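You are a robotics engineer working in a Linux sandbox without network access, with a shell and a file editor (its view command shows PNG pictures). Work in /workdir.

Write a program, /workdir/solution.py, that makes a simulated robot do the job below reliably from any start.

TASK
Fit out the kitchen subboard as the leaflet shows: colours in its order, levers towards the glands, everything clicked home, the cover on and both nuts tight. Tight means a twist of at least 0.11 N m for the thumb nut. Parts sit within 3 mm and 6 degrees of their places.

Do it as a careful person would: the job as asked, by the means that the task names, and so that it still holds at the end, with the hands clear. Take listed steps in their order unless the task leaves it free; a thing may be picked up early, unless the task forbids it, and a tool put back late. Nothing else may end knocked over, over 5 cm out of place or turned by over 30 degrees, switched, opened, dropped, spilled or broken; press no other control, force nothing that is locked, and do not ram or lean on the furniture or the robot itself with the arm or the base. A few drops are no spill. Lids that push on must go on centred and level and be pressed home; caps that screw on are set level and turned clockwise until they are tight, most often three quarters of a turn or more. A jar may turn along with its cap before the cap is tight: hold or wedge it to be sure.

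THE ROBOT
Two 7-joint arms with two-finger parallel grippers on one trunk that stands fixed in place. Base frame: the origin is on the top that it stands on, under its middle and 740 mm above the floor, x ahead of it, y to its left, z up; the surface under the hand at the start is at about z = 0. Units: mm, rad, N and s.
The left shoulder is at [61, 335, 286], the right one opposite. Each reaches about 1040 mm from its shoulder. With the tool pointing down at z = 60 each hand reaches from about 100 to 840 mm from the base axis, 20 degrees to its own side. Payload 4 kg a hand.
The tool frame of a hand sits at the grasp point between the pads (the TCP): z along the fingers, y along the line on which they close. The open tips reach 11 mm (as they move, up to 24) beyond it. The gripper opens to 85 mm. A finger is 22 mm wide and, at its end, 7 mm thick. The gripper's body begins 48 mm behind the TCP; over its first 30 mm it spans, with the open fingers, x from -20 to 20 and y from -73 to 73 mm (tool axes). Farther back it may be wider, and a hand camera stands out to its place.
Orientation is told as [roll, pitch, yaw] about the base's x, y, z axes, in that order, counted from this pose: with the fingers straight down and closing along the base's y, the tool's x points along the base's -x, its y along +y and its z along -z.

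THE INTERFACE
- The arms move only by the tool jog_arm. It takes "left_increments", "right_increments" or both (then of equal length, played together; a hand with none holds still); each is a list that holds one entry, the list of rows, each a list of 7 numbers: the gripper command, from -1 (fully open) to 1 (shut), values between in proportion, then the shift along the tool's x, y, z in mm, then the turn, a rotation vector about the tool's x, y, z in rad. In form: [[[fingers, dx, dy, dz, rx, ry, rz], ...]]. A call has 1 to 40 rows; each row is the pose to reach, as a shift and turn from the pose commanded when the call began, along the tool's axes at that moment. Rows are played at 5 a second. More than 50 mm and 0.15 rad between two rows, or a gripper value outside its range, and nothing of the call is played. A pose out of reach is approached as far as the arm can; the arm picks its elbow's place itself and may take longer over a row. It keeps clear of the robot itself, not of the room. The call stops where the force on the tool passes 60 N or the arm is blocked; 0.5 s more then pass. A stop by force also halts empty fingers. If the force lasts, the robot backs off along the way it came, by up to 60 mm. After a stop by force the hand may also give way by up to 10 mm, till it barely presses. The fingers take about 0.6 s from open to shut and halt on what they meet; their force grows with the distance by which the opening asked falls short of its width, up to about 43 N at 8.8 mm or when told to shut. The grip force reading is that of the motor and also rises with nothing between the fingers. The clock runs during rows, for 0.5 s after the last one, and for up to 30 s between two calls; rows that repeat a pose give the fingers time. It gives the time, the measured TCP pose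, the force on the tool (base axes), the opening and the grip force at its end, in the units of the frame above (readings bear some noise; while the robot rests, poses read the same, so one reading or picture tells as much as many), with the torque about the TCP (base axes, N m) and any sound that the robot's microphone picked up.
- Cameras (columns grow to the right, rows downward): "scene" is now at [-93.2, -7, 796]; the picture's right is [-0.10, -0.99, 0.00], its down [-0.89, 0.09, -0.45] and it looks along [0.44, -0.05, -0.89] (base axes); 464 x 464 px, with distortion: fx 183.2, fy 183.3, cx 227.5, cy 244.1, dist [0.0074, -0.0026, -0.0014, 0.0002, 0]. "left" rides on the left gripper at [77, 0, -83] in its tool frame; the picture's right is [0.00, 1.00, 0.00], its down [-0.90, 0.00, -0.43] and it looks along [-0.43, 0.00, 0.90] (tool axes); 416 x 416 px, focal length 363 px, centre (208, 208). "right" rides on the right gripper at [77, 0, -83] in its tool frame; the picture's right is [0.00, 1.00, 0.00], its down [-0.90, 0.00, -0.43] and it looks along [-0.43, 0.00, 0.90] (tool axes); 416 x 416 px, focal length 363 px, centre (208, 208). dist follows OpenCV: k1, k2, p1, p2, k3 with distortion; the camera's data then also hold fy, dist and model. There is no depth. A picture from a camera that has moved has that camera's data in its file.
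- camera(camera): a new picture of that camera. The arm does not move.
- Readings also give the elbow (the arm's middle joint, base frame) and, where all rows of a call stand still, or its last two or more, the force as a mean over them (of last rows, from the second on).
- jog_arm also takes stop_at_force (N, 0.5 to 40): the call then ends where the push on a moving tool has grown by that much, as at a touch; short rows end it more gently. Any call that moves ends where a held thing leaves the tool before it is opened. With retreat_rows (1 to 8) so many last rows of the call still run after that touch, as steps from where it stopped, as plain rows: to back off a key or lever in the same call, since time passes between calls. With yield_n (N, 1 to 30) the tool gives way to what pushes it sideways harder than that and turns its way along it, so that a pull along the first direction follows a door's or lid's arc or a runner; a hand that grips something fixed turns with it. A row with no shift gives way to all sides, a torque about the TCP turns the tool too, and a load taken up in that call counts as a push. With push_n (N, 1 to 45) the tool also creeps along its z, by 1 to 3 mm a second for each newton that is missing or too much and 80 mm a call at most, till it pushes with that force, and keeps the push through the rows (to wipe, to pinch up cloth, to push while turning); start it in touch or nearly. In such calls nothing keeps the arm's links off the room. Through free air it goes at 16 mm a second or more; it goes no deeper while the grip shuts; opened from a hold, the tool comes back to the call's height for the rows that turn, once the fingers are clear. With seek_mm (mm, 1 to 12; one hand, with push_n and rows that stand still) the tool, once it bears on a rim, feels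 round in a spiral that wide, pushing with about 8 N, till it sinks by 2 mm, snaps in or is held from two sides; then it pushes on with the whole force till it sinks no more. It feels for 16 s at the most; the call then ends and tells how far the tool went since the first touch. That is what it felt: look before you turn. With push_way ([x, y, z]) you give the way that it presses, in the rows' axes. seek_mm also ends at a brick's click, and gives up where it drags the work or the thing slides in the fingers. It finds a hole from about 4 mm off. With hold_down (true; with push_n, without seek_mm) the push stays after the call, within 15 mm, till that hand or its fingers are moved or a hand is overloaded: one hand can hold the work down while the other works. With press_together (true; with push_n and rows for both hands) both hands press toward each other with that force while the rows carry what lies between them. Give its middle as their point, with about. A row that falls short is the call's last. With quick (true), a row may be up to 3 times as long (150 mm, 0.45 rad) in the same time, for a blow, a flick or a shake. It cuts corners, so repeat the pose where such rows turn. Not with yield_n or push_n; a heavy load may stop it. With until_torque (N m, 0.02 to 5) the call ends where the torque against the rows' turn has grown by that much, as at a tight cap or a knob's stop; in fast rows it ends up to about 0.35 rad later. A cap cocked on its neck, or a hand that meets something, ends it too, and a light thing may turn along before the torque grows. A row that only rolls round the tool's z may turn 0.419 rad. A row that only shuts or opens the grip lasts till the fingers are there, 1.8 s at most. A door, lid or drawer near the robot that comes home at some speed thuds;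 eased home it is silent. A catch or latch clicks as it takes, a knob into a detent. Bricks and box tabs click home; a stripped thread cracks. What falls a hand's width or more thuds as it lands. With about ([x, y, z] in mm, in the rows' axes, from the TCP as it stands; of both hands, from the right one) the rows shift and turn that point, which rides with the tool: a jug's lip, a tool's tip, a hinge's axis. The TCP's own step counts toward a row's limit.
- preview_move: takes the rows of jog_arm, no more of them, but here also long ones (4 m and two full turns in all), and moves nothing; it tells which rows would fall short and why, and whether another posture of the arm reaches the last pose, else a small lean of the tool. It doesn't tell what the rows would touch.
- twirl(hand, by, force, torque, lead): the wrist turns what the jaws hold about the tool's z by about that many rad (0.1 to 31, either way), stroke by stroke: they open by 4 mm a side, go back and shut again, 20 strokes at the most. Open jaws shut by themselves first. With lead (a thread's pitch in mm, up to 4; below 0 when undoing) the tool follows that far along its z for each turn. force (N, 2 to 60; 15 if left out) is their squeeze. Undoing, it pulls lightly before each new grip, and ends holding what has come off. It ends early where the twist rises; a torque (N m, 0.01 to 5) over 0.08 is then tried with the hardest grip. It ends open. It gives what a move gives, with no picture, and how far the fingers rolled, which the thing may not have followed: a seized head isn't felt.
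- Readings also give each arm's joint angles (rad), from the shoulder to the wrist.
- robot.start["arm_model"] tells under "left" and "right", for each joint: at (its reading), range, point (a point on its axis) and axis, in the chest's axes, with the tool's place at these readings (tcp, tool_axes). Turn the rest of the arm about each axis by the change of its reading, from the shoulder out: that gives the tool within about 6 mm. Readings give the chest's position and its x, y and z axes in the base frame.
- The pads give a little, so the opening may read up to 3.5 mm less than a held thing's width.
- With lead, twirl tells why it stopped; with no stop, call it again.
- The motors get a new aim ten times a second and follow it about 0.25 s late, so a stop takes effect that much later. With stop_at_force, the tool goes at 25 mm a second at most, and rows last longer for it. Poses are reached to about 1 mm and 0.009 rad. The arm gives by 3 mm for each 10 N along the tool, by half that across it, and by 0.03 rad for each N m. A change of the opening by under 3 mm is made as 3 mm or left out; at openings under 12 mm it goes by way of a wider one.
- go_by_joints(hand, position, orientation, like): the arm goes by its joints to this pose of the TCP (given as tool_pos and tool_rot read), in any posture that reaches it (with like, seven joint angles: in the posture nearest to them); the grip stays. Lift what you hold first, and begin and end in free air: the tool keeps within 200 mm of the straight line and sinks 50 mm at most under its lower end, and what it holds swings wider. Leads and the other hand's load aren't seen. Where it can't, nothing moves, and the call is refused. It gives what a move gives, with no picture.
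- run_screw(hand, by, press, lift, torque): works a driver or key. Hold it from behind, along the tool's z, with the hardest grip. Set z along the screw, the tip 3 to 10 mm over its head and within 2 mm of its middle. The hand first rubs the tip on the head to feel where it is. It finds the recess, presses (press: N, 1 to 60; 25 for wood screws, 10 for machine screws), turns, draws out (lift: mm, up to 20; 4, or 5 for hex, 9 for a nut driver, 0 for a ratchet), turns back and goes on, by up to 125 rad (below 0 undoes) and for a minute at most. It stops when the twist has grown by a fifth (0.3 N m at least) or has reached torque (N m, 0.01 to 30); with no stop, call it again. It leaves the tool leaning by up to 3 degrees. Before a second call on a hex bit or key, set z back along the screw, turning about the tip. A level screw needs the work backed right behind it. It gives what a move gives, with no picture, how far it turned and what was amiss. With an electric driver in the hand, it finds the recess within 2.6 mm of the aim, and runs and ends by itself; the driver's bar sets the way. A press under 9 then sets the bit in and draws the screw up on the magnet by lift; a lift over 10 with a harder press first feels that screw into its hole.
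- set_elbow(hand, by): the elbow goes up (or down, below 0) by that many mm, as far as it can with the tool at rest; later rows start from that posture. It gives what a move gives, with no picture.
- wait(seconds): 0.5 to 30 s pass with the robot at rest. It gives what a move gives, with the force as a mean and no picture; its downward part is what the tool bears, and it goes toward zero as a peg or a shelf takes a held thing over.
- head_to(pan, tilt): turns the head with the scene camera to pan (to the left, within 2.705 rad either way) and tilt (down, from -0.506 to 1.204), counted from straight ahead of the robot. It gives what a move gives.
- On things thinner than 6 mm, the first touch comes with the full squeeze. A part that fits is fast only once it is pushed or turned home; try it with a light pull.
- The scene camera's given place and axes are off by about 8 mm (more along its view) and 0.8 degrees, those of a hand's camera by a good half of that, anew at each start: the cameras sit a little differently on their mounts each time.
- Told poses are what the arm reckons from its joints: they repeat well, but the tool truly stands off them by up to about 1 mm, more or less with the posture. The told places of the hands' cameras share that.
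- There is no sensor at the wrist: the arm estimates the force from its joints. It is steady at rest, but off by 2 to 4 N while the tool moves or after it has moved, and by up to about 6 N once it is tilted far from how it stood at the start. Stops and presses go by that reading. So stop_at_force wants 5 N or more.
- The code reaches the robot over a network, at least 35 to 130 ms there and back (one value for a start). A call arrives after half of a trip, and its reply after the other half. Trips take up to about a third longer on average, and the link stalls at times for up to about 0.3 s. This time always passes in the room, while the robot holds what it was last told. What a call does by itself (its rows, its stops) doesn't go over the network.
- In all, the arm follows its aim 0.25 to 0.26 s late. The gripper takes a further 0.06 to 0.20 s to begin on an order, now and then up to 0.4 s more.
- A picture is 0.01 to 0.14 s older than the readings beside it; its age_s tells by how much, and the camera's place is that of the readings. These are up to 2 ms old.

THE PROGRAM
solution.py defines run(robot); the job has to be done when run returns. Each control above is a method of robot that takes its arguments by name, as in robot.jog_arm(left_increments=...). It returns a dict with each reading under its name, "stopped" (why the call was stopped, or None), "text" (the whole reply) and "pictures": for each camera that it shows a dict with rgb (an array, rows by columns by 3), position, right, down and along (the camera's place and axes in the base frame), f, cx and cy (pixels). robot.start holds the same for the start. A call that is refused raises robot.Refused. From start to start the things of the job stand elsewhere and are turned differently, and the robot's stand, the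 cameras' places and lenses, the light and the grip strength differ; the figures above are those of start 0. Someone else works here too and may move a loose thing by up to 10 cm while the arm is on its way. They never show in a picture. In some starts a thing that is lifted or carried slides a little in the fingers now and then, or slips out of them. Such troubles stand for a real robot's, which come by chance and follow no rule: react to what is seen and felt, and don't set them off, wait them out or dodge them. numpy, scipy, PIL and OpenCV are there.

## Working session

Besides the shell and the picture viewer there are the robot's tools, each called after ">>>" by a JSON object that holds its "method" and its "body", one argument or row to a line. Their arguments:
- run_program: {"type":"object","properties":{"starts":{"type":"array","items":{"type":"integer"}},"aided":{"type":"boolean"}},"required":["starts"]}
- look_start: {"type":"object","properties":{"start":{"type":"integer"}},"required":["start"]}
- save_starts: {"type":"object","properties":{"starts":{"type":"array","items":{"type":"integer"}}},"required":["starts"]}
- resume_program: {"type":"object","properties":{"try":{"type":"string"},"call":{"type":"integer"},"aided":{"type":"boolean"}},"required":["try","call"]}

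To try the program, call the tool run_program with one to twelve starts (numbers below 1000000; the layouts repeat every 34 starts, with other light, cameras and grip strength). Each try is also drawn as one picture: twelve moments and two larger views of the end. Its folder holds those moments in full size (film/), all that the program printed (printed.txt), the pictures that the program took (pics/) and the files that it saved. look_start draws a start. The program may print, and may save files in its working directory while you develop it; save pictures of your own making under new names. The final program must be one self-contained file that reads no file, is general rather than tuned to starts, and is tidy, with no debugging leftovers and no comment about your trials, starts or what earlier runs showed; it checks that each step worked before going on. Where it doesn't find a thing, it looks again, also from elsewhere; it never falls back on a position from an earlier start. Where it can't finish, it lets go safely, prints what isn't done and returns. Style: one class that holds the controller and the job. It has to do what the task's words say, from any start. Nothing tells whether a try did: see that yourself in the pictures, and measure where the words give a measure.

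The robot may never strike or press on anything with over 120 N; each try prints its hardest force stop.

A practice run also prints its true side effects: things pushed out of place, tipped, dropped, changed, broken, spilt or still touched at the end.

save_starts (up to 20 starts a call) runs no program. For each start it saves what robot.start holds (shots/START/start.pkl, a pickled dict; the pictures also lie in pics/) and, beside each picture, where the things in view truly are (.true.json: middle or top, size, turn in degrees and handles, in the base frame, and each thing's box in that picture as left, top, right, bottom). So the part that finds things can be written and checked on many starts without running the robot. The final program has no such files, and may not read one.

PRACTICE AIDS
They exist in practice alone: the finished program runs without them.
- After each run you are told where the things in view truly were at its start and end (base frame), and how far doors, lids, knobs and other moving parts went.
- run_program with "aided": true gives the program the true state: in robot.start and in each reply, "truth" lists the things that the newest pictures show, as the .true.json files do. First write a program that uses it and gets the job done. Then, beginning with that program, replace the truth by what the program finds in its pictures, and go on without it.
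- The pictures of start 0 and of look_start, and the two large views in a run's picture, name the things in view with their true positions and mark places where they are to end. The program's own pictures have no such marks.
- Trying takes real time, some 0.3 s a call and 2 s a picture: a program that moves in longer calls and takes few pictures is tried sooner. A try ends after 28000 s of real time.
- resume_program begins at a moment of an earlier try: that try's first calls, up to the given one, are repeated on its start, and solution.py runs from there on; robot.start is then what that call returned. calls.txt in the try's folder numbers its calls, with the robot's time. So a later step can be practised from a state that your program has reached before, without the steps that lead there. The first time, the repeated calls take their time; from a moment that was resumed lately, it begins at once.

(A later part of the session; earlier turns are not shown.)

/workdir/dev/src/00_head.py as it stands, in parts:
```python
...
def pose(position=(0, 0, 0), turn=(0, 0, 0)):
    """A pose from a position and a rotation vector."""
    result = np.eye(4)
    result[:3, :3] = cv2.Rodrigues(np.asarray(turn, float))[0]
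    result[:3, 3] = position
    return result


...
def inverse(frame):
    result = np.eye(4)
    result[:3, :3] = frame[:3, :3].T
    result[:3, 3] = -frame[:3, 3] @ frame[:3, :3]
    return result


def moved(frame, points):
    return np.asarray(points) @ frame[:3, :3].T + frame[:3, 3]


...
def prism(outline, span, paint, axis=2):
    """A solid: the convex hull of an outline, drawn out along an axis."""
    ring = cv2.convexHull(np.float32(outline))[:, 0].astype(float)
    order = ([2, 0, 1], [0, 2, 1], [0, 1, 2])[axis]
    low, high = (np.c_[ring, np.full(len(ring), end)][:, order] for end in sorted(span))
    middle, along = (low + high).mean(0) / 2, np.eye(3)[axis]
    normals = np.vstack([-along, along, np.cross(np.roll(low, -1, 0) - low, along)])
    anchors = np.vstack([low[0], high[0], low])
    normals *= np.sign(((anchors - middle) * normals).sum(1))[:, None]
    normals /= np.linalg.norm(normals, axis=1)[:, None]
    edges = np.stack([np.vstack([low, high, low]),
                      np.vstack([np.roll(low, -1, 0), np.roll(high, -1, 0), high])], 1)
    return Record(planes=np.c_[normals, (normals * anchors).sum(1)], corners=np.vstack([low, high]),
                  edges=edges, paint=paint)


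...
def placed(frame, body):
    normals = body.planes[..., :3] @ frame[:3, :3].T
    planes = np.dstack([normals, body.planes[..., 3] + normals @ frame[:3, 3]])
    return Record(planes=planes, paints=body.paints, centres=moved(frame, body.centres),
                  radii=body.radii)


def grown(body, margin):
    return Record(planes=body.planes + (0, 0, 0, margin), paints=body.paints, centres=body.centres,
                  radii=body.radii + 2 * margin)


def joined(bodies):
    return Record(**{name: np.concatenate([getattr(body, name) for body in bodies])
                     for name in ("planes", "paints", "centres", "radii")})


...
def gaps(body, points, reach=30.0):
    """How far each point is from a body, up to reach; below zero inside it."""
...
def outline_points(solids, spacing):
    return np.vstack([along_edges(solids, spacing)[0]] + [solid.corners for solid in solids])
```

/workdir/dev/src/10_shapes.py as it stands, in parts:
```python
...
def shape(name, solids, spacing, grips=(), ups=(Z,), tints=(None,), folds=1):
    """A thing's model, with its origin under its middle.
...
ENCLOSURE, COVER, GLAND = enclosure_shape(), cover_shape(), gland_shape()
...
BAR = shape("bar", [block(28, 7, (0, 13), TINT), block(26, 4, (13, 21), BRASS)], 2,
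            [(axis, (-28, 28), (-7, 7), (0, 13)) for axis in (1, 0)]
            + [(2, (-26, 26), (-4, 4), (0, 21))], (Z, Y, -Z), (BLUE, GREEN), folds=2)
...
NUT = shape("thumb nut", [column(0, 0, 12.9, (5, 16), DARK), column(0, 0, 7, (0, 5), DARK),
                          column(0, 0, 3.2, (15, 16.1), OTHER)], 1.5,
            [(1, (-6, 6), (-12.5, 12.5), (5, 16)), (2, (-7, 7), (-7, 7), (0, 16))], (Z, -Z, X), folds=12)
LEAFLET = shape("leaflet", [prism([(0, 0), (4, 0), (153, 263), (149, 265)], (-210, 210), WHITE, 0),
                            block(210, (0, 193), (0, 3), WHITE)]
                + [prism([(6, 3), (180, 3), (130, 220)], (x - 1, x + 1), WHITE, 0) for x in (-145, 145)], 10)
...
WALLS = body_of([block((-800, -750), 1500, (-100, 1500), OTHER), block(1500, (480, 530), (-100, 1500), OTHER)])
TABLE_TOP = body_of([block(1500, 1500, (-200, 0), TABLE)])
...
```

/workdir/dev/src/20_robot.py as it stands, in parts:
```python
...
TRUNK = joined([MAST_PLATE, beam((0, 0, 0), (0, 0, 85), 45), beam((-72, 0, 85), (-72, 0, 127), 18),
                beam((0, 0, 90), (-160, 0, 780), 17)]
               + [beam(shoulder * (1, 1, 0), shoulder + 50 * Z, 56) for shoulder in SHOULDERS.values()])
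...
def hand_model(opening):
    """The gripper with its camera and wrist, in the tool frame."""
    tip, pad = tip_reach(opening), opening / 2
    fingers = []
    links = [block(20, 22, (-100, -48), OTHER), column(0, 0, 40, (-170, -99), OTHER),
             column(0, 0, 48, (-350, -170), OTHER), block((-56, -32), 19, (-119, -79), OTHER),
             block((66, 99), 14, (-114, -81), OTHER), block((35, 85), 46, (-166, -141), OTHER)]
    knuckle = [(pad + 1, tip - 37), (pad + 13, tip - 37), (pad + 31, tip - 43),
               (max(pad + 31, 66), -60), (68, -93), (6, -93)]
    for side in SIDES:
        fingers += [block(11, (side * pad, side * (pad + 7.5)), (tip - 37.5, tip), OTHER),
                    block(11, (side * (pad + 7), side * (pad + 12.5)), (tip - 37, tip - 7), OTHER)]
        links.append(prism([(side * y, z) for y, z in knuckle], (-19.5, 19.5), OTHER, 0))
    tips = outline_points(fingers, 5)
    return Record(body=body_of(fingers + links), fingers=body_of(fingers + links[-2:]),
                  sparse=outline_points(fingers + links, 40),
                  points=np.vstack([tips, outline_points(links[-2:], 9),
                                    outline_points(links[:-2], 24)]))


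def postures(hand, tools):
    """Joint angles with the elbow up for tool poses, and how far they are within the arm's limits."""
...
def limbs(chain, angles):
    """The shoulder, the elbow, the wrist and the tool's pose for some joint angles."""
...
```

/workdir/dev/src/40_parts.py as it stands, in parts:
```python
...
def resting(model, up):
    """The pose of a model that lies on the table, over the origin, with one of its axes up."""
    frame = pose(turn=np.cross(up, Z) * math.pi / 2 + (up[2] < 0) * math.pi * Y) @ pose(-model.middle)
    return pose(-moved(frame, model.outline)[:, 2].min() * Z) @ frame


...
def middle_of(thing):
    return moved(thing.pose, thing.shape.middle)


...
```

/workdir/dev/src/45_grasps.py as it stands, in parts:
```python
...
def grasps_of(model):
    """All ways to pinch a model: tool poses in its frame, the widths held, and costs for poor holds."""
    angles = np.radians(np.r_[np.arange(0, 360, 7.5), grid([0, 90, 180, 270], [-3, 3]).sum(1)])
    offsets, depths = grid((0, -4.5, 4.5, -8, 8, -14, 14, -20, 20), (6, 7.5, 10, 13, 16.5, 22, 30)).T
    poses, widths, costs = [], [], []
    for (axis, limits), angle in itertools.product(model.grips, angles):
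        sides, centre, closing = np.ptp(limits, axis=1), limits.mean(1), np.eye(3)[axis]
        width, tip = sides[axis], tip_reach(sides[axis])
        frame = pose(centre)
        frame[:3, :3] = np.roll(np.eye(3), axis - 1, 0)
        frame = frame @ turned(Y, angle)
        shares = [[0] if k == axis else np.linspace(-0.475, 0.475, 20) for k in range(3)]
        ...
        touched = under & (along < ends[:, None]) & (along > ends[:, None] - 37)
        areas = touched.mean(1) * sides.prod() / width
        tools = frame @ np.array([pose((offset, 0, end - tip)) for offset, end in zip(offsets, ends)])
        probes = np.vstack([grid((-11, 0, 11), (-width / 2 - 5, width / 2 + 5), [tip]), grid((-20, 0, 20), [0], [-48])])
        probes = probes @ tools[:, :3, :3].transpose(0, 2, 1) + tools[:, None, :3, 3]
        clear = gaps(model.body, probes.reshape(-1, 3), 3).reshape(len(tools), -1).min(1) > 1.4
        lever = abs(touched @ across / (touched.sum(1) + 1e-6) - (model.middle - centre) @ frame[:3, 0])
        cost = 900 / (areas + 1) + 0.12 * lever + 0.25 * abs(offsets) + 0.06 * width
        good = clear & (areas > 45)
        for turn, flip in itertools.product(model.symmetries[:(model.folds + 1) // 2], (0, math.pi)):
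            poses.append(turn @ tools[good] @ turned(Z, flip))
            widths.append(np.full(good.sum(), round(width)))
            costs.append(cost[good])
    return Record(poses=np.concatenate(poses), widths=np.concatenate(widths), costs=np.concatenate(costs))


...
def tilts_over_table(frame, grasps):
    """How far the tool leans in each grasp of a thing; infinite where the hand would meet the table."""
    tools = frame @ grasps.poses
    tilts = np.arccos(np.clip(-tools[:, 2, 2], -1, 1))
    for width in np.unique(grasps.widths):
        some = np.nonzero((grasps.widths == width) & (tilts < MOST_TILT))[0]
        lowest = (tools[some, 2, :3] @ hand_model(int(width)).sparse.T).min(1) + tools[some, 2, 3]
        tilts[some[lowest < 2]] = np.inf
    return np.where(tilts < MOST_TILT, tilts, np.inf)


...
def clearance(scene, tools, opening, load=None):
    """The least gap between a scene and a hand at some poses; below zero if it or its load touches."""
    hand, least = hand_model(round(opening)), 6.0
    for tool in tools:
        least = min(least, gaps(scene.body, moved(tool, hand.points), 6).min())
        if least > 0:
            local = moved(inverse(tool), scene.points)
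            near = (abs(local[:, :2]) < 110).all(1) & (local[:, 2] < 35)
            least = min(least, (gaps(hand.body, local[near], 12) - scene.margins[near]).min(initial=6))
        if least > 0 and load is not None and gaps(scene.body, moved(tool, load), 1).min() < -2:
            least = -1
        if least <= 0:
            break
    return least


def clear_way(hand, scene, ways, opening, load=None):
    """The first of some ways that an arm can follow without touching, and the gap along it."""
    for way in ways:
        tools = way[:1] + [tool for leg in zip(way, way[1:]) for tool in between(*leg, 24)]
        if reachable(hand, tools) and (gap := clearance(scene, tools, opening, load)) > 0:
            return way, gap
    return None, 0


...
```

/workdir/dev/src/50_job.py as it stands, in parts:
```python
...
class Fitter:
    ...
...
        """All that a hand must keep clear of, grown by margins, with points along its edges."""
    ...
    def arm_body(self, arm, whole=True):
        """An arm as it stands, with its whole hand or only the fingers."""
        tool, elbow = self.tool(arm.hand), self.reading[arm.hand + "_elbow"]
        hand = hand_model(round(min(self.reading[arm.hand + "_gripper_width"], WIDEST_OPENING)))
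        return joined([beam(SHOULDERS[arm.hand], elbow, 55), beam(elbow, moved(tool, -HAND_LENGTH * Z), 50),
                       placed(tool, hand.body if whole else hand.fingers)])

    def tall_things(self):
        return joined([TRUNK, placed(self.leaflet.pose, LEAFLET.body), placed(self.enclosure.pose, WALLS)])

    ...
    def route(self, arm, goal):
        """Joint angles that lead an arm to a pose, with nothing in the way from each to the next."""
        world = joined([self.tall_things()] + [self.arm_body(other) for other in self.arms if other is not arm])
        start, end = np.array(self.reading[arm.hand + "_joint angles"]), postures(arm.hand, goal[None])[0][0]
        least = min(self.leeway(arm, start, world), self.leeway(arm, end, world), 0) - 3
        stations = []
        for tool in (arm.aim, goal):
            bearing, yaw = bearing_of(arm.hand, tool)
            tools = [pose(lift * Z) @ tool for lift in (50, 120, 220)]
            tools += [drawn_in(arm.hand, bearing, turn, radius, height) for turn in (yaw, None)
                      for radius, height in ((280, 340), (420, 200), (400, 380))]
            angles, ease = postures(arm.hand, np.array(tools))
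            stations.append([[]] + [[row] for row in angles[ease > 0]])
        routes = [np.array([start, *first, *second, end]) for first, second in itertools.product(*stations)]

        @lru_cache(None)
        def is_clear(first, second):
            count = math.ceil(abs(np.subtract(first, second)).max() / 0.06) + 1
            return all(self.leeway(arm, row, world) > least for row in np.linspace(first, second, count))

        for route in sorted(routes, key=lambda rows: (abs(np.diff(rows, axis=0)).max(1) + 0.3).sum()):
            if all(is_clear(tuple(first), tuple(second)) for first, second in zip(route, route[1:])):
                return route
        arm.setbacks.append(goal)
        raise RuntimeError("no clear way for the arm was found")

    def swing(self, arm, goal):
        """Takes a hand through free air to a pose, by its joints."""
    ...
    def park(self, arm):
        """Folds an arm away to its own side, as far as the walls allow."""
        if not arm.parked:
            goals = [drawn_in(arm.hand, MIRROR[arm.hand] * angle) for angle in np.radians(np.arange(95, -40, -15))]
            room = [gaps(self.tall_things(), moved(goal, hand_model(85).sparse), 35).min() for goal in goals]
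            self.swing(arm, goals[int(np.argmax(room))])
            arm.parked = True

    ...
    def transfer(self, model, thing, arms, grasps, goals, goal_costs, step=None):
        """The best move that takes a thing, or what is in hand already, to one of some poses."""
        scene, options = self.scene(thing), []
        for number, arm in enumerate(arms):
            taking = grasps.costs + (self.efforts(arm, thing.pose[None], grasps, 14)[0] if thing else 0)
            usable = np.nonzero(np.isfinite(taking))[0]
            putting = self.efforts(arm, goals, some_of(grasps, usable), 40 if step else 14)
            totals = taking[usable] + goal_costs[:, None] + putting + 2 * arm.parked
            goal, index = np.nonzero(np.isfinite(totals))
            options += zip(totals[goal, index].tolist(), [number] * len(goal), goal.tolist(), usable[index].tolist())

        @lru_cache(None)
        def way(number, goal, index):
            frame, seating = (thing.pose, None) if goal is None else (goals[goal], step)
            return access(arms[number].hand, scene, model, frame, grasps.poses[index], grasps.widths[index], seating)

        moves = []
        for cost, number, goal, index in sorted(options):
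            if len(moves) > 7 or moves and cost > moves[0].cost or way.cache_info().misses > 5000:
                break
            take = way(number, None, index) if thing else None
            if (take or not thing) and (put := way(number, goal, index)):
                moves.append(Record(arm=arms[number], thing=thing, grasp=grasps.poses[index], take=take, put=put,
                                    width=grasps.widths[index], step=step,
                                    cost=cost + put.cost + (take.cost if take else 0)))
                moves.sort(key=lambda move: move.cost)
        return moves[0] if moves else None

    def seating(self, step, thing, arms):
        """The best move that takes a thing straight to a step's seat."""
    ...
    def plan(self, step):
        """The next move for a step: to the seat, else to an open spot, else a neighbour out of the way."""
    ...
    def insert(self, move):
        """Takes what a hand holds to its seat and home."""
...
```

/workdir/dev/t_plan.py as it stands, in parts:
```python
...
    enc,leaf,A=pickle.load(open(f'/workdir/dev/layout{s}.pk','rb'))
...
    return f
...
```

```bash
open(p,'w').write(s)
p='src/35_edges.py'; s=open(p).read()
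s=s.replace("ON_TABLE = np.array([10, 10, 0.1, 0.0005, 0.0005, 0.2])\n","""# How readily a fitted pose may shift along and turn about three axes.
ON_TABLE = np.array([10, 10, 0.1, 0.0005, 0.0005, 0.2])
IN_FINGERS = np.array([0.6, 1, 0.15, 0.002, 0.002, 0.02])
NEARLY_KNOWN = np.array([0.3, 0.3, 0.05, 0.0003, 0.0003, 0.001])
""")
open(p,'w').write(s)
p='src/40_parts.py'; s=open(p).read()
s=s.replace('''def alike(''','''def is_gone(view, thing, world):
    """Whether a view shows the bare table where a thing should be."""
    tops = moved(thing.pose @ inverse(thing.template.frame), np.vstack(list(thing.template.patches.values())))
    shown = tops[in_sight(view, tops, world)]
    return len(shown) > len(tops) / 2 and looked_up(view.chances[TABLE], projected(view, shown)).mean() > 0.65


def alike(''')
open(p,'w').write(s)
p='src/50_job.py'; s=open(p).read()
s=s.replace("grown_less(self.scene())","self.scene(slack=1)")
s=s.replace("def scene(self, without=None):","def scene(self, without=None, slack=0):")
s=s.replace("things = [(thing, 1.2) for thing in","things = [(thing, 1.2 - slack) for thing in").replace("[(thing, 3) for thing in self.loose","[(thing, 3 - slack) for thing in self.loose").replace("grown(TABLE_TOP, 1.5)","grown(TABLE_TOP, 1.5 - slack)")
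s=s.replace("take = access(arm.hand, self.scene(thing), thing.shape","take = access(arm.hand, self.scene(thing, 0.7), thing.shape")
s=s.replace("put = access(arm.hand, self.scene(), held.shape","put = access(arm.hand, self.scene(slack=1), held.shape")
open(p,'w').write(s)
E
cat > t_plan.py <<'E'
from data import *
class Fake:
    class Refused(Exception): pass
def fitter(s):
    r=Fake(); r.start=pickle.load(open(f'/workdir/shots/{s}/start.pkl','rb')); f=Fitter(r)
    enc,leaf,A=pickle.load(open(f'/workdir/dev/layout{s}.pk','rb'))
    f.enclosure,f.leaflet=Record(shape=ENCLOSURE,pose=enc),Record(shape=LEAFLET,pose=leaf)
    f.loose=[Record(shape=BYNAME[n],tint=t,pose=p,score=sc) for n,t,p,sc in A if sc>.35]
    return f
def goto(f,arm,tool):
    r=f.route(arm,tool); q=r[-1]; sh,el,wr,t=limbs(arm.chain,q); arm.aim=tool
    f.reading.update({arm.hand+'_joint angles':q,arm.hand+'_elbow':el,arm.hand+'_tool_pos':tool[:3,3],arm.hand+'_tool_rot':Rotation.from_matrix((tool@TOOL_DOWN)[:3,:3]).as_euler('xyz')}); arm.parked=False
    return len(r)-2
tl=lambda t:round(math.degrees(math.acos(min(1,-t[2,2]))))
if __name__=='__main__':
  for s in map(int,sys.argv[1:]):
    f=fitter(s); out=[]; t00=time.time()
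    f.swing=lambda arm,tool:out.append('v'*goto(f,arm,tool))
    while f.steps:
        st=f.steps[0]; out.append('\n  '[2*(len(f.steps)%4>0):]+name_of(st)[:9]+':')
        for k in range(4):
            t0=time.time()
            try:
                m=f.plan(st); a=m.arm
                a.opening=85; f.travel(a,m.take.empty[-1]); goto(f,a,m.take.loaded[-1]); a.held=Record(shape=m.thing.shape,width=m.width,pose=inverse(m.grasp)); f.travel(a,m.put.loaded[-1]); a.held=None; goto(f,a,m.put.empty[-1])
            except RuntimeError as e:
                out.append(f'FAIL({e})'); 
                for a in f.arms: a.held=None
                if 'no clear' in str(e): continue
                break
            out.append(f"[{a.hand[0]}{'' if m.thing.shape is st.shape else 'NB'} w{m.width} {tl(m.take.tool)}>{tl(m.put.tool)} c{m.cost:.0f}"+(f" {time.time()-t0:.0f}s" if time.time()-t0>4 else '')+"]")
            if m.step: f.loose=[t for t in f.loose if t is not m.thing]; break
            m.thing.pose=m.put.frame
        f.seated.append(Record(shape=st.shape,tint=st.tint,pose=f.enclosure.pose@st.seat)); f.steps.pop(0)
    print('start',s,round(time.time()-t00),''.join(out),flush=True)
E
export OMP_NUM_THREADS=1; (timeout 500 python t_plan.py 5 > /tmp/p1.txt 2>&1 &); timeout 500 python t_plan.py 13; sleep 5; cat /tmp/p1.txt
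```

```text
start 13 153 
  blue bar:FAIL(no clear way for the arm was found)FAIL(no clear way for the arm was found)FAIL(no clear way for the arm was found)FAIL(no clear way for the arm was found) green bar:FAIL(no clear way for the arm was found)FAIL(no clear way for the arm was found)FAIL(no clear way for the arm was found)v[l w21 7>7 c75] gland:FAIL(no clear way for the arm was found)FAIL(no clear way for the arm was found)FAIL(no clear way for the arm was found)FAIL(no clear way for the arm was found) gland:FAIL(no clear way for the arm was found)FAIL(no clear way for the arm was found)FAIL(no clear way for the arm was found)FAIL(no clear way for the arm was found)
  gland:FAIL(no clear way for the arm was found)FAIL(no clear way for the arm was found)FAIL(no clear way for the arm was found)FAIL(no clear way for the arm was found) gland:FAIL(no clear way for the arm was found)FAIL(no clear way for the arm was found)FAIL(no clear way for the arm was found)FAIL(no clear way for the arm was found) red modul:vv[l w45 60>30 c54] black mod:FAIL(no clear way for the arm was found)FAIL(no clear way for the arm was found)FAIL(no clear way for the arm was found)FAIL(no clear way for the arm was found)
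  green bre:[l w45 0>0 c11 12s] green bre:[l w45 0>0 c13 6s] blue brea:[l w45 0>0 c11 21s] blue brea:[l w45 0>0 c11 13s]
  blue brea:[l w45 0>0 c11 6s] orange br:[l w45 8>7 c17 7s] yellow br:[l w45 0>0 c11 14s] yellow br:[l w45 15>15 c17 5s]
  end brack:v[l w34 0>0 c24 9s]FAIL(no clear way for the arm was found)FAIL(no clear way for the arm was found)FAIL(no clear way for the arm was found) cover:FAIL(no clear way for the arm was found)FAIL(no clear way for the arm was found)FAIL(no clear way for the arm was found)FAIL(no clear way for the arm was found) thumb nut:FAIL(no clear way for the arm was found)FAIL(no clear way for the arm was found)FAIL(no clear way for the arm was found)FAIL(no clear way for the arm was found) thumb nut:FAIL(no clear way for the arm was found)FAIL(no clear way for the arm was found)FAIL(no clear way for the arm was found)FAIL(no clear way for the arm was found)
```

```bash
cd /workdir/dev; export OMP_NUM_THREADS=1; cat /tmp/p1.txt; cat > /tmp/d1.py <<'E'
import sys; sys.path.insert(0,'/workdir/dev')
from t_plan import *
f=fitter(13); f.swing=lambda arm,tool:print(arm.hand,goto(f,arm,tool))
import cProfile,pstats
pr=cProfile.Profile(); pr.enable(); m=f.plan(f.steps[0]); pr.disable(); pstats.Stats(pr).sort_stats('cumtime').print_stats(10)
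a=m.arm; print(a.hand,m.take.empty[-1][:3,3])
for o in f.arms:
    if o is not a:
        try: f.park(o)
        except RuntimeError as e:
            print(e); g=o.setbacks[-1]; q=postures(o.hand,g[None])[0][0]; print(g,q,limbs(o.chain,q)[3]); 
q=postures(a.hand,m.take.empty[-1][None])[0][0]; print(q,limbs(a.chain,q)[3],m.take.empty[-1])
E
python /tmp/d1.py | cut -c1-170
```

```text
         319940 function calls in 2.282 seconds

   Ordered by: cumulative time
   List reduced from 231 to 10 due to restriction <10>

   ncalls  tottime  percall  cumtime  percall filename:lineno(function)
        1    0.000    0.000    2.282    2.282 /workdir/dev/src/50_job.py:485(plan)
        5    0.037    0.007    2.189    0.438 /workdir/dev/src/50_job.py:414(transfer)
        1    0.011    0.011    2.122    2.122 /workdir/dev/src/50_job.py:461(staging)
     1042    0.002    0.000    2.029    0.002 /workdir/dev/src/50_job.py:425(way)
     1042    0.006    0.000    2.026    0.002 /workdir/dev/src/45_grasps.py:91(access)
     1104    0.025    0.000    1.941    0.002 /workdir/dev/src/45_grasps.py:66(clearance)
     2290    0.512    0.000    1.749    0.001 /workdir/dev/src/00_head.py:161(gaps)
        3    0.000    0.000    1.372    0.457 /workdir/dev/src/50_job.py:442(seating)
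       62    0.001    0.000    0.620    0.010 /workdir/dev/src/45_grasps.py:82(clear_way)


left [475.69 650.43 125.93]
right 0
[-1.05  1.05  0.    1.14 -0.71  1.59  2.41] [[  0.26  -0.9    0.34 475.26]
 [ -0.55  -0.43  -0.72 645.14]
 [  0.79   0.    -0.61 125.84]
 [  0.     0.     0.     1.  ]] [[  0.26  -0.9    0.34 475.69]
 [ -0.55  -0.43  -0.72 650.43]
 [  0.79   0.    -0.61 125.93]
 [  0.     0.     0.     1.  ]]
```

```bash
cd /workdir/dev; export OMP_NUM_THREADS=1; cat >> /tmp/d1.py <<'E'
world = joined([f.tall_things()] + [f.arm_body(o) for o in f.arms if o is not a])
def parts(q):
    shoulder, elbow, wrist, tool = limbs(a.chain, q)
    points = moved(tool,hand_model(85).sparse)
    upper_arm, forearm = np.linspace(shoulder, elbow, 10), np.linspace(elbow, wrist, 8)
    return np.round([points[:, 2].min() - TRAVEL_HEIGHT, gaps(world, points).min() - 15,gaps(world, np.vstack([upper_arm[3:], forearm]), 90).min()-58,np.linalg.norm(points[::4, None] - upper_arm[:7], axis=2).min()-75])
q0=np.array(f.reading['left_joint angles'])
for r in np.linspace(q0,q,8): print(r,parts(r))
for i,tool in enumerate((m.take.empty[-1],m.put.loaded[-1])):
  try: print(goto(f,a,tool))
  except RuntimeError as e: print(e)
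E
python /tmp/d1.py | tail -10| cut -c1-170; cat /tmp/p1.txt | cut -c1-300
```

```text
[ 0.17  0.21  0.72  1.75 -0.14  1.24 -2.55] [184.  15.  29. 180.]
[-0.01  0.33  0.62  1.66 -0.23  1.29 -1.84] [160.  15.  24. 208.]
[-0.18  0.45  0.52  1.57 -0.31  1.34 -1.13] [130.  15.  18. 221.]
[-0.35  0.57  0.41  1.49 -0.39  1.39 -0.42] [104.  15.  10. 231.]
[-0.53  0.69  0.31  1.4  -0.47  1.44  0.28] [ 62.  15.  -0. 236.]
[-0.7   0.81  0.21  1.32 -0.55  1.49  0.99] [ 28.  15. -11. 245.]
[-0.87  0.93  0.1   1.23 -0.63  1.54  1.7 ] [ 10.  15.  -5. 257.]
[-1.05  1.05  0.    1.14 -0.71  1.59  2.41] [ 20.  15.   2. 227.]
no clear way for the arm was found
no clear way for the arm was found
```

```bash
cd /workdir/dev; export OMP_NUM_THREADS=1; python - <<'E'
p='src/00_head.py'; s=open(p).read()
s=s.replace('''    edges = np.stack([np.vstack([low, high, low]),
                      np.vstack([np.roll(low, -1, 0), np.roll(high, -1, 0), high])], 1)
    return Record(planes=np.c_[normals, (normals * anchors).sum(1)], corners=np.vstack([low, high]),
                  edges=edges, paint=paint)''','''    bevels = np.delete(np.vstack([np.eye(3), -np.eye(3)]), (axis, axis + 3), 0)
    planes = np.vstack([np.c_[normals, (normals * anchors).sum(1)], np.c_[bevels, (low @ bevels.T).max(0)]])
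    edges = np.stack([np.vstack([low, high, low]),
                      np.vstack([np.roll(low, -1, 0), np.roll(high, -1, 0), high])], 1)
    return Record(planes=planes, corners=np.vstack([low, high]), edges=edges, paint=paint)''')
open(p,'w').write(s)
p='src/45_grasps.py'; s=open(p).read()
s=s.replace('''        least = min(least, gaps(scene.body, moved(tool, hand.points), 6).min())
''','''        least = min(least, gaps(scene.body, moved(tool, hand.points), 6).min())
''')
s=s.replace('''def clear_way(''','''def is_cramped(scene, tool, width):
    """A quick test: whether the corners of a shut hand's fingers already touch a scene."""
    return gaps(scene.body, moved(tool, hand_model(round(width)).corners), 1).min() <= 0


def clear_way(''')
open(p,'w').write(s)
p='src/20_robot.py'; s=open(p).read()
s=s.replace('''                  sparse=outline_points(fingers + links, 40),''','''                  corners=outline_points(fingers + links[-2:], 99), sparse=outline_points(fingers + links, 99),''')
open(p,'w').write(s)
p='src/50_job.py'; s=open(p).read()
s=s.replace('''        moves = []
        for cost, number, goal, index in sorted(options):
            if len(moves) > 7 or moves and cost > moves[0].cost or way.cache_info().misses > 5000:
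                break
''','''        @lru_cache(None)
        def cramped(goal, index):
            frame = thing.pose if goal is None else goals[goal]
            return is_cramped(scene, frame @ grasps.poses[index], grasps.widths[index])

        moves = []
        for cost, number, goal, index in sorted(options):
            if len(moves) > 7 or moves and cost > moves[0].cost or way.cache_info().misses > 3000:
                break
            if thing and cramped(None, index) or cramped(goal, index):
                continue
''')
open(p,'w').write(s)
E
(timeout 500 python t_plan.py 5 6 > /tmp/p1.txt 2>&1 &); timeout 500 python t_plan.py 13 12; sleep 15; cat /tmp/p1.txt
```

```text
start 13 120 
  blue bar:FAIL(no clear way for the arm was found)FAIL(no clear way for the arm was found)FAIL(no clear way for the arm was found)FAIL(no clear way for the arm was found) green bar:FAIL(no clear way for the arm was found)v[l w56 30>60 c38]v[l w14 0>0 c6]vFAIL(no clear way for the arm was found) gland:FAIL(no clear way for the arm was found)FAIL(no clear way for the arm was found)FAIL(no clear way for the arm was found)FAIL(no clear way for the arm was found) gland:v[r w11 3>3 c14]
  gland:[r w11 8>7 c16] gland:[r w11 15>15 c21] red modul:v[l w45 60>30 c56] black mod:FAIL(no clear way for the arm was found)FAIL(no clear way for the arm was found)FAIL(no clear way for the arm was found)FAIL(no clear way for the arm was found)
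  green bre:[l w45 0>0 c11] green bre:[l w45 0>0 c13] blue brea:[l w45 0>0 c11] blue brea:[l w45 0>0 c11]
  blue brea:[l w45 0>0 c11] orange br:[l w45 8>7 c17] yellow br:[l w45 0>0 c11] yellow br:[l w45 15>15 c17]
  end brack:v[l w34 0>0 c23]FAIL(no clear way for the arm was found)FAIL(no clear way for the arm was found)FAIL(no clear way for the arm was found) cover:FAIL(no clear way for the arm was found)FAIL(no clear way for the arm was found)FAIL(no clear way for the arm was found)FAIL(no clear way for the arm was found) thumb nut:FAIL(no clear way for the arm was found)FAIL(no clear way for the arm was found)FAIL(no clear way for the arm was found)FAIL(no clear way for the arm was found) thumb nut:FAIL(no clear way for the arm was found)FAIL(no clear way for the arm was found)FAIL(no clear way for the arm was found)FAIL(no clear way for the arm was found)
start 12 171 
  blue bar:v[lNB w18 3>3 c11]vvv[l w56 30>60 c41]FAIL(no clear way for the arm was found)FAIL(no clear way for the arm was found) green bar:vvvv[lNB w45 0>0 c17 6s]FAIL(no clear way for the arm was found)FAIL(no clear way for the arm was found)FAIL(no clear way for the arm was found) gland:vFAIL(no clear way for the arm was found)FAIL(no clear way for the arm was found)FAIL(no clear way for the arm was found)FAIL(no clear way for the arm was found) gland:FAIL(no clear way for the arm was found)FAIL(no clear way for the arm was found)FAIL(no clear way for the arm was found)[r w11 23>22 c25 18s]
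  gland:[r w11 15>15 c20 9s] gland:[l w11 30>30 c46] red modul:[l w45 0>0 c26]FAIL(no clear way for the arm was found)FAIL(no clear way for the arm was found)FAIL(no clear way for the arm was found) black mod:FAIL(no clear way for the arm was found)FAIL(no clear way for the arm was found)FAIL(no clear way for the arm was found)FAIL(no clear way for the arm was found)
  green bre:[l w45 0>0 c11] green bre:[l w45 3>3 c13] blue brea:[l w45 0>0 c11] blue brea:[l w45 0>0 c11]
  blue brea:[l w45 0>0 c11] orange br:[l w45 0>0 c12] yellow br:FAIL(no clear way for the arm was found)[l w45 0>0 c11] yellow br:FAIL(no clear way for the arm was found)[r w45 0>0 c15]
  end brack:FAIL(no clear way for the arm was found)FAIL(no clear way for the arm was found)FAIL(no clear way for the arm was found)FAIL(no clear way for the arm was found) cover:v[l w10 0>0 c5] thumb nut:v[r w25 0>0 c28][l w25 3>3 c19] thumb nut:FAIL(no clear way for the arm was found)FAIL(no clear way for the arm was found)FAIL(no clear way for the arm was found)FAIL(no clear way for the arm was found)
start 5 164 
  blue bar:FAIL(no clear way for the arm was found)FAIL(no clear way for the arm was found)FAIL(no clear way for the arm was found)FAIL(no clear way for the arm was found) green bar:v[lNB w18 7>8 c14 8s]v[l w21 8>8 c80 6s][l w21 8>8 c79 6s][l w21 8>8 c79 6s] gland:[l w11 3>3 c5] gland:[l w11 3>3 c5]
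  gland:FAIL(no clear way for the arm was found)FAIL(no clear way for the arm was found)FAIL(no clear way for the arm was found)FAIL(no clear way for the arm was found) gland:[r w11 22>22 c22] red modul:v[l w45 0>0 c32 5s]FAIL(no clear way for the arm was found)FAIL(no clear way for the arm was found)FAIL(no clear way for the arm was found) black mod:[r w49 3>3 c33]FAIL(no clear way for the arm was found)FAIL(no clear way for the arm was found)FAIL(no clear way for the arm was found)
  green bre:[r w45 0>0 c10] green bre:v[r w18 15>15 c33 9s][r w18 15>15 c32 7s][r w18 15>15 c32 7s][r w18 15>15 c32 7s] blue brea:v[r w45 0>0 c10 4s] blue brea:FAIL(no clear way for the arm was found)v[r w45 7>8 c17]
  blue brea:FAIL(no clear way for the arm was found)[r w45 23>23 c25] orange br:[r w45 0>0 c10] yellow br:[r w45 0>0 c10] yellow br:v[l w45 0>0 c12]
  end brack:FAIL(no clear way for the arm was found)FAIL(no clear way for the arm was found)FAIL(no clear way for the arm was found)FAIL(no clear way for the arm was found) cover:FAIL(no clear way for the arm was found)FAIL(no clear way for the arm was found)FAIL(no clear way for the arm was found)FAIL(no clear way for the arm was found) thumb nut:[l w25 0>0 c11] thumb nut:[r w25 3>3 c15]
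```

```bash
cd /workdir/dev; export OMP_NUM_THREADS=1; cat >> /tmp/d1.py <<'E'
q1=np.linspace(q0,q,8)[5]
shoulder, elbow, wrist, tool = limbs(a.chain, q1)
P=np.vstack([np.linspace(shoulder, elbow, 10)[3:], np.linspace(elbow, wrist, 8)])
print(elbow,wrist)
for n,b in (('trunk',TRUNK),('leaf',placed(f.leaflet.pose,LEAFLET.body)),('walls',placed(f.enclosure.pose,WALLS))): print(n,gaps(b,P,90).round())
E
python /tmp/d1.py | tail -8| cut -c1-170
```

```text
[-0.87  0.93  0.1   1.23 -0.63  1.54  1.7 ] [ 10.  15.  -5. 260.]
[-1.05  1.05  0.    1.14 -0.71  1.59  2.41] [ 20.  15.   2. 227.]
no clear way for the arm was found
no clear way for the arm was found
[289.03 530.94 576.11] [454.66 744.06 414.94]
trunk [47. 90. 90. 90. 90. 90. 90. 90. 90. 90. 90. 90. 90. 90. 90.]
leaf [90. 90. 90. 90. 90. 90. 90. 90. 90. 90. 90. 90. 90. 90. 90.]
walls [90. 90. 90. 90. 90. 90. 90. 90. 90. 90. 90. 90. 90. 90. 90.]
```

```bash
cd /workdir/dev; export OMP_NUM_THREADS=1; sed -i 's/np.vstack(\[upper_arm\[3:\], forearm\])/np.vstack([upper_arm[5:], forearm])/' src/50_job.py; pkill -f t_plan; sed -i "s/out.append(f'FAIL({e})')/out.append(f'FAIL({str(e)[:12]})')/" t_plan.py
(timeout 560 python t_plan.py 5 6 8 > /tmp/p1.txt 2>&1 &); timeout 560 python t_plan.py 13 12 10; sleep 15; cat /tmp/p1.txt
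```

```text
start 13 170 
  blue bar:v[l w56 52>52 c106]v[l w21 0>0 c70][l w21 0>0 c70][l w21 0>0 c70] green bar:vv[l w21 0>0 c73][l w21 0>0 c73][l w21 0>0 c73][l w21 0>0 c73] gland:v[r w11 8>8 c9] gland:[r w11 3>3 c7]
  gland:[r w11 8>8 c12] gland:[r w11 15>15 c20] red modul:v[l w45 60>30 c56] black mod:vv[l w45 60>30 c38]
  green bre:[l w45 0>0 c11] green bre:[l w45 0>0 c13] blue brea:[l w45 0>0 c11] blue brea:[l w45 0>0 c11]
  blue brea:[l w45 0>0 c11] orange br:[l w45 8>7 c17] yellow br:[l w45 0>0 c11] yellow br:[l w45 15>15 c17]
  end brack:vFAIL(no clear way)v[l w34 30>60 c56][r w10 45>45 c49]v[r w52 0>0 c19] cover:[r w10 0>0 c6] thumb nut:[r w25 3>3 c29][l w25 3>3 c16] thumb nut:[lNB w21 0>0 c9 34s][lNB w21 0>0 c9 34s][lNB w21 0>0 c9 34s][lNB w21 0>0 c9 35s]
start 12 85 
  blue bar:v[lNB w18 3>3 c11]vvv[l w56 30>60 c41]vv[r w56 30>60 c105]v[r w21 0>0 c74] green bar:vv[lNB w45 0>0 c19]vv[lNB w18 7>8 c13]vv[lNB w18 15>15 c16]vvv[l w21 45>45 c106 5s] gland:[r w11 8>7 c9] gland:[r w11 3>3 c5]
  gland:[l w11 30>30 c46] gland:[lNB w18 7>8 c15 4s]vFAIL(no clear way)FAIL(no clear way)FAIL(no clear way) red modul:vv[l w45 0>0 c28]FAIL(no clear way)FAIL(no clear way)FAIL(no clear way) black mod:vv[l w45 60>30 c39]
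  green bre:[l w45 3>3 c13] green bre:vvv[r w45 8>7 c16] blue brea:vv[r w45 3>3 c10] blue brea:[r w45 0>0 c10]
  blue brea:[l w45 0>0 c13] orange br:[l w45 0>0 c12] yellow br:[l w45 0>0 c11] yellow br:[l w45 0>0 c11]
  end brack:vv[l w52 30>60 c64]v[l w52 0>0 c21] cover:[l w10 0>0 c5] thumb nut:[r w25 0>0 c28][l w25 3>3 c19] thumb nut:[r w25 0>0 c13]
start 10 87 
  blue bar:[l w56 15>15 c24 7s]vv[rNB w18 15>15 c18 7s]v[rNB w18 0>0 c17 7s][rNB w18 3>3 c17 7s] green bar:v[l w21 0>0 c76][l w21 0>0 c74][l w21 0>0 c74][l w21 0>0 c74] gland:[l w11 0>0 c5 6s] gland:[l w11 8>8 c12 6s]
  gland:v[l w28 15>15 c24 8s][l w11 0>0 c5] gland:FAIL(no gland was) red modul:v[l w49 15>15 c37]vvFAIL(no clear way)vv[l w45 45>45 c43][l w36 0>0 c4] black mod:v[r w49 8>8 c38][r w49 3>3 c36][r w49 3>3 c36][r w49 3>3 c36]
  green bre:v[r w45 0>0 c10] green bre:[r w45 0>0 c11] blue brea:[r w45 0>0 c11] blue brea:[r w45 0>0 c12]
  blue brea:[r w18 15>15 c22 7s][r w45 0>0 c11] orange br:[r w18 15>15 c22 4s][r w45 3>3 c13] yellow br:[r w45 3>3 c14] yellow br:FAIL(no yellow br)
  end brack:[l w34 8>8 c25]vv[r w52 45>45 c64]v[l w52 0>0 c22] cover:v[r w10 0>0 c8] thumb nut:v[l w25 3>3 c17] thumb nut:[l w25 15>15 c30][l w25 3>3 c14]
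start 5 102 
  blue bar:vFAIL(no clear way)v[r w56 45>45 c46][l w14 0>0 c13]vv[l w56 38>53 c102] green bar:v[l w21 8>8 c80][l w21 8>8 c79][l w21 8>8 c79][l w21 8>8 c79] gland:[l w11 3>3 c5] gland:[l w11 3>3 c5]
  gland:[l w11 15>15 c10] gland:[lNB w25 7>8 c18 8s][rNB w10 0>0 c24 8s][rNB w10 0>0 c23 8s][rNB w10 0>0 c23 8s] red modul:[l w45 3>3 c36]vv[r w45 45>45 c49]vv[l w36 0>0 c6] black mod:[r w49 3>3 c33]FAIL(no clear way)FAIL(no clear way)FAIL(no clear way)
  green bre:[r w45 0>0 c10] green bre:v[r w18 15>15 c34 5s]v[r w45 0>0 c10] blue brea:[r w45 0>0 c10] blue brea:[r w45 0>0 c10]
  blue brea:[l w45 23>23 c23] orange br:[l w45 0>0 c10] yellow br:[l w45 0>0 c11] yellow br:[r w45 0>0 c12]
  end brack:v[rNB w56 45>45 c42 6s]v[rNB w14 8>8 c10 6s][rNB w14 8>8 c9][rNB w14 8>8 c9] cover:v[r w10 0>0 c5] thumb nut:[l w25 0>0 c13] thumb nut:[l w25 3>3 c12]
start 6 44 
  blue bar:[r w21 0>0 c72][r w21 0>0 c72][r w21 0>0 c72][r w21 0>0 c72] green bar:vv[r w56 53>38 c40][r w14 0>0 c8]v[r w56 30>60 c105]v[r w21 0>0 c73] gland:v[l w11 0>0 c7] gland:[r w11 30>30 c25]
  gland:v[l w11 30>30 c33] gland:[r w11 30>30 c33] red modul:[r w45 0>0 c25]v[r w45 60>30 c44] black mod:FAIL(no black mod)
  green bre:[r w45 0>0 c11] green bre:[r w45 0>0 c12] blue brea:[r w45 0>0 c11] blue brea:[r w45 0>0 c11]
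  blue brea:[r w18 8>8 c21 5s][r w45 0>0 c11] orange br:[r w45 0>0 c12] yellow br:[r w45 0>0 c11] yellow br:[r w45 0>0 c11]
  end brack:v[r w34 45>45 c46]v[l w10 45>45 c45][r w52 3>3 c24] cover:v[r w10 0>0 c5] thumb nut:[l w25 3>3 c19] thumb nut:[r w25 15>15 c28][r w25 3>3 c12]
start 8 184 
  blue bar:v[l w21 30>30 c102 4s][l w21 0>0 c73][l w21 0>0 c73][l w21 0>0 c73] green bar:vvv[l w21 15>15 c80 7s][l w21 0>0 c74 5s][l w21 0>0 c74 5s][l w21 0>0 c74 5s] gland:v[r w11 0>0 c7] gland:vv[r w11 15>15 c18]
  gland:v[lNB w18 30>30 c23 17s]FAIL(no clear way)[lNB w18 22>23 c21 17s]v[lNB w18 15>15 c16 18s] gland:v[lNB w18 15>15 c17][l w28 38>38 c38][l w11 8>8 c7] red modul:v[l w45 3>3 c39]vv[l w45 38>52 c53]vv[r w36 0>0 c7] black mod:vv[l w45 37>52 c53]vv[r w45 0>0 c7]
  green bre:vv[r w45 0>0 c10] green bre:v[l w45 0>0 c13] blue brea:[l w45 0>0 c10] blue brea:[l w45 0>0 c11]
  blue brea:[l w45 0>0 c11] orange br:[r w45 0>0 c12] yellow br:[r w45 0>0 c10] yellow br:[l w45 0>0 c12]
  end brack:vv[l w52 45>45 c64]v[l w52 0>0 c19] cover:v[l w10 3>3 c6] thumb nut:[r w25 3>3 c14] thumb nut:[r w25 3>3 c72 11s][r w25 3>3 c73 17s][r w25 3>3 c73 17s][r w25 3>3 c73 17s]
```

```bash
cd /workdir/dev; export OMP_NUM_THREADS=1; cat > /tmp/d2.py <<'E'
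import sys; sys.path.insert(0,'/workdir/dev')
from t_plan import *
f=fitter(6); st=f.steps[0]
for a in f.arms:
    m=f.seating(st,None,[a]); print(a.hand,m and (m.width,m.cost,m.grasp[:3,3]))
g=GRASPS['bar']; 
for up in BAR.ups:
    r=resting(BAR,up); t1=tilts_over_table(r,g); t2=tilts_over_table(np.eye(4),g); ok=np.isfinite(t1+t2); print(up,ok.sum(),np.isfinite(t1).sum())
    for k in np.argsort(g.costs+14*(t1**2+t2**2))[:4]: print('   ',g.widths[k],g.poses[k][:3,3],round(math.degrees(t1[k])) if ok[k] else None,g.costs[k])
sc=f.scene(); fr=f.enclosure.pose@st.seat
t=tilts_over_table(st.seat,g)
for k in np.argsort(g.costs+40*t**2)[:12]:
    tool=fr@g.poses[k]; print(g.widths[k],g.poses[k][:3,3],round(t[k],2),clearance(sc,[tool],g.widths[k]),clearance(sc,[tool],g.widths[k]+7),gaps(BAR.body, moved(g.poses[k], hand_model(int(g.widths[k]) + 5).points), 2).min())
E
python /tmp/d2.py
```

```text
left (np.int64(14), 12.829914142400904, array([-1.33,  0.  , 31.87]))
right (np.int64(14), 12.570603789783656, array([-1.33,  0.  , 31.87]))
[0. 0. 1.] 1018 1018
    14 [-0.   0.  27.4] 0 4.686811420755685
    14 [-0.   0.  27.4] 0 4.686811420755685
    14 [ 1.12  0.   27.87] 3 4.949911645245086
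    14 [-1.12  0.   27.87] 3 4.949911645245086
[0. 1. 0.] 0 764
    14 [  0.    0.  -18.4] None 6.979154160982265
    14 [  0.    0.  -16.9] None 5.961784657409515
    14 [  0.    0.  -14.4] None 4.686811420755685
    14 [  0.    0.  -11.4] None 3.9200821355236144
[-0. -0. -1.] 0 2208
    14 [  0.    0.  -18.4] None 6.979154160982265
    14 [  0.    0.  -16.9] None 5.961784657409515
    14 [  0.    0.  -14.4] None 4.686811420755685
    14 [  0.    0.  -11.4] None 3.9200821355236144
14 [-0.   0.  24.4] 0.0 -1.5249999999999986 -1.2999984741211392 2.0
14 [-0.   0.  20.9] 0.0 -4.799998474121196 -1.2999984741211392 2.0
14 [-0.   0.  15.4] 0.0 -4.799998474121196 -1.299998474121196 2.0
14 [-0.   0.  24.4] 0.0 -1.5249999999999986 -1.2999984741211392 2.0
14 [-0.   0.  20.9] 0.0 -4.799998474121196 -1.2999984741211392 2.0
14 [-0.   0.  15.4] 0.0 -4.799998474121196 -1.299998474121196 2.0
14 [ 0.49  0.   15.89] 0.05 -4.799998474121139 -1.2999984741211392 2.0
14 [ 0.78  0.   21.38] 0.05 -4.799998474121139 -1.299998474121196 2.0
14 [-0.78  0.   21.38] 0.05 -4.799998474121139 -1.299998474121196 2.0
14 [-0.78  0.   21.38] 0.05 -4.799998474121139 -1.299998474121196 2.0
14 [-0.49  0.   15.89] 0.05 -4.799998474121139 -1.2999984741211392 2.0
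14 [ 0.78  0.   21.38] 0.05 -4.799998474121139 -1.299998474121196 2.0
```

```bash
cd /workdir/dev; export OMP_NUM_THREADS=1; python - <<'E'
p='src/45_grasps.py'; s=open(p).read()
s=s.replace("(6, 7.5, 10, 13, 16.5, 22, 30)","(5, 6, 7.5, 10, 13, 16.5, 22, 30)").replace("areas > 45","areas > 26").replace("lowest < 2]","lowest < 1.1]")
open(p,'w').write(s)
p='src/50_job.py'; s=open(p).read()
s=s.replace("grown(TABLE_TOP, 1.5 - slack)","grown(TABLE_TOP, 1 - slack)")
open(p,'w').write(s)
E
cat > t_why.py <<'E'
from t_plan import *
def upto(s,n):
    f=fitter(s)
    for k in range(n):
        st=f.steps.pop(0); f.seated.append(Record(shape=st.shape,tint=st.tint,pose=f.enclosure.pose@st.seat))
    return f
def seats(s):
    f=fitter(s); f.loose=[]; out=[]
    while f.steps:
        st=f.steps[0]; ms=[f.seating(st,None,[a]) for a in f.arms]
        out.append(st.shape.name[:3]+':'+'/'.join(f'{tl(m.put.tool)}c{m.cost:.0f}' if m else '-' for m in ms))
        f.steps.pop(0); f.seated.append(Record(shape=st.shape,tint=st.tint,pose=f.enclosure.pose@st.seat))
    print(s,' '.join(out),flush=True)
if __name__=='__main__':
    for s in map(int,sys.argv[1:]): seats(s)
E
(timeout 500 python t_why.py 1 5 6 8 > /tmp/p1.txt 2>&1 &); timeout 500 python t_why.py 10 12 13 17; sleep 10; cat /tmp/p1.txt
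```

```text
10 bar:0c11/0c11 bar:3c11/3c12 gla:0c4/7c5 gla:0c4/7c7 gla:0c4/15c7 gla:0c4/22c11 mod:0c4/0c4 mod:0c5/0c6 bre:0c10/0c10 bre:0c10/0c10 bre:0c10/0c11 bre:0c10/0c11 bre:0c10/0c11 bre:0c10/3c12 bre:0c10/3c14 bre:0c10/3c16 end:0c19/- cov:0c5/0c5 thu:0c11/3c11 thu:3c11/3c11
12 bar:0c12/7c21 bar:0c12/0c11 gla:30c23/7c5 gla:30c23/3c4 gla:30c16/0c4 gla:22c11/0c4 mod:3c5/15c11 mod:0c7/15c9 bre:0c11/7c11 bre:0c11/3c10 bre:0c11/3c10 bre:0c11/0c10 bre:0c11/0c10 bre:0c11/0c10 bre:0c10/0c10 bre:0c10/0c10 end:0c21/0c19 cov:0c5/0c5 thu:3c16/- thu:0c11/0c10
13 bar:0c12/15c14 bar:0c12/0c11 gla:30c23/8c5 gla:30c23/3c4 gla:30c16/0c4 gla:23c11/0c4 mod:3c5/15c11 mod:0c6/15c9 bre:0c11/8c11 bre:0c11/3c10 bre:0c11/3c10 bre:0c11/0c10 bre:0c11/0c10 bre:0c11/0c10 bre:0c10/0c10 bre:0c10/0c10 end:0c21/0c19 cov:0c5/0c5 thu:3c16/- thu:0c11/0c10
17 bar:0c11/0c11 bar:0c11/0c10 gla:8c6/7c5 gla:8c7/0c4 gla:15c7/0c4 gla:15c8/0c4 mod:0c4/7c7 mod:0c5/0c6 bre:0c10/0c10 bre:0c10/0c10 bre:0c10/0c10 bre:0c10/0c10 bre:0c10/0c10 bre:0c10/0c10 bre:0c10/0c10 bre:0c10/0c10 end:0c20/0c19 cov:0c5/0c5 thu:3c11/- thu:0c11/0c10
1 bar:0c11/0c11 bar:0c11/0c11 gla:3c4/3c5 gla:0c4/7c5 gla:0c4/7c6 gla:0c4/15c7 mod:0c4/0c4 mod:0c5/0c5 bre:0c10/0c10 bre:0c10/0c10 bre:0c10/0c10 bre:0c10/0c10 bre:0c10/0c10 bre:0c10/0c10 bre:0c10/0c10 bre:0c10/0c10 end:0c19/0c21 cov:0c5/0c5 thu:0c11/0c11 thu:0c11/0c11
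5 bar:0c19/0c19 bar:7c21/7c24 gla:3c4/3c5 gla:0c4/7c5 gla:0c4/7c6 gla:0c4/15c7 mod:0c4/0c4 mod:0c5/0c5 bre:0c10/0c10 bre:0c10/0c10 bre:0c10/0c10 bre:0c10/0c10 bre:0c10/0c10 bre:0c10/0c10 bre:0c10/0c10 bre:0c10/0c10 end:0c19/0c21 cov:0c5/0c5 thu:0c11/0c11 thu:0c11/0c11
6 bar:0c11/0c11 bar:23c34/3c13 gla:0c4/22c11 gla:0c4/30c16 gla:3c4/30c24 gla:7c5/30c19 mod:0c4/3c5 mod:0c5/0c6 bre:0c10/0c11 bre:3c11/0c11 bre:3c12/0c11 bre:7c12/0c11 bre:15c15/0c11 bre:15c15/0c11 bre:15c16/0c11 bre:22c21/0c11 end:-/3c22 cov:0c5/0c5 thu:0c10/3c12 thu:-/3c11
```

```bash
cd /workdir/dev; export OMP_NUM_THREADS=1; tail -1 /tmp/p1.txt; cat > /tmp/d3.py <<'E'
import sys; sys.path.insert(0,'/workdir/dev')
from t_why import *
f=fitter(8); l=inverse(f.enclosure.pose)@f.leaflet.pose; print(l)
for s in (8,5):
  f=fitter(s); e=inverse(f.enclosure.pose); l=e@f.leaflet.pose; print(moved(l,[[-210,0,0],[210,0,0]]))
  print([(t.shape.name[:5],moved(e,middle_of(t))[:2].round().tolist(),round(math.degrees(math.atan2((e@t.pose)[1,0],(e@t.pose)[0,0])))) for t in f.loose if t.shape in (GLAND,NUT)] if 0 else [(t.shape.name[:5],moved(e,middle_of(t))[:2].round().tolist()) for t in f.loose])
E
python /tmp/d3.py
```

```text
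8 bar:3c16/0c14 bar:-/- gla:23c13/0c4 gla:15c9/0c4 gla:15c7/0c4 gla:8c6/0c4 mod:3c5/0c5 mod:0c6/0c5 bre:0c10/0c10 bre:0c10/0c10 bre:0c10/0c10 bre:0c10/0c10 bre:0c10/0c10 bre:0c10/0c10 bre:0c10/0c10 bre:0c10/0c10 end:0c19/0c19 cov:3c6/0c5 thu:-/3c11 thu:-/-
[[  0.99   0.16  -0.   -86.4 ]
 [ -0.16   0.99  -0.   126.28]
 [ -0.     0.     1.    -0.19]
 [  0.     0.     0.     1.  ]]
[[-293.53  160.89   -0.18]
 [ 120.73   91.67   -0.2 ]]
[('modul', [-446.0, 3.0]), ('bar', [-394.0, 311.0]), ('end b', [-65.0, -188.0]), ('thumb', [27.0, -197.0]), ('modul', [-441.0, -233.0]), ('cover', [405.0, 57.0]), ('gland', [-207.0, -239.0]), ('gland', [90.0, -210.0]), ('break', [-335.0, -137.0]), ('bar', [-369.0, 103.0]), ('break', [-368.0, 24.0]), ('thumb', [204.0, 5.0]), ('gland', [183.0, 177.0]), ('break', [-185.0, 27.0]), ('break', [-276.0, -211.0]), ('break', [-203.0, -130.0]), ('break', [-320.0, 16.0]), ('break', [-247.0, 22.0]), ('break', [-248.0, -110.0]), ('gland', [-49.0, -305.0])]
[[-296.78   96.4     0.85]
 [ 119.81  149.84    1.32]]
[('cover', [422.0, 121.0]), ('gland', [-56.0, -166.0]), ('modul', [-506.0, 216.0]), ('modul', [-319.0, -246.0]), ('gland', [-38.0, -221.0]), ('break', [-378.0, -75.0]), ('gland', [284.0, -100.0]), ('bar', [-486.0, 120.0]), ('bar', [-508.0, 25.0]), ('break', [-309.0, 33.0]), ('end b', [-372.0, 243.0]), ('break', [-394.0, 30.0]), ('break', [-249.0, -5.0]), ('thumb', [131.0, -151.0]), ('break', [-279.0, -133.0]), ('break', [-182.0, -73.0]), ('break', [-193.0, 32.0]), ('break', [-226.0, -197.0]), ('thumb', [211.0, 72.0]), ('gland', [166.0, 164.0])]
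```

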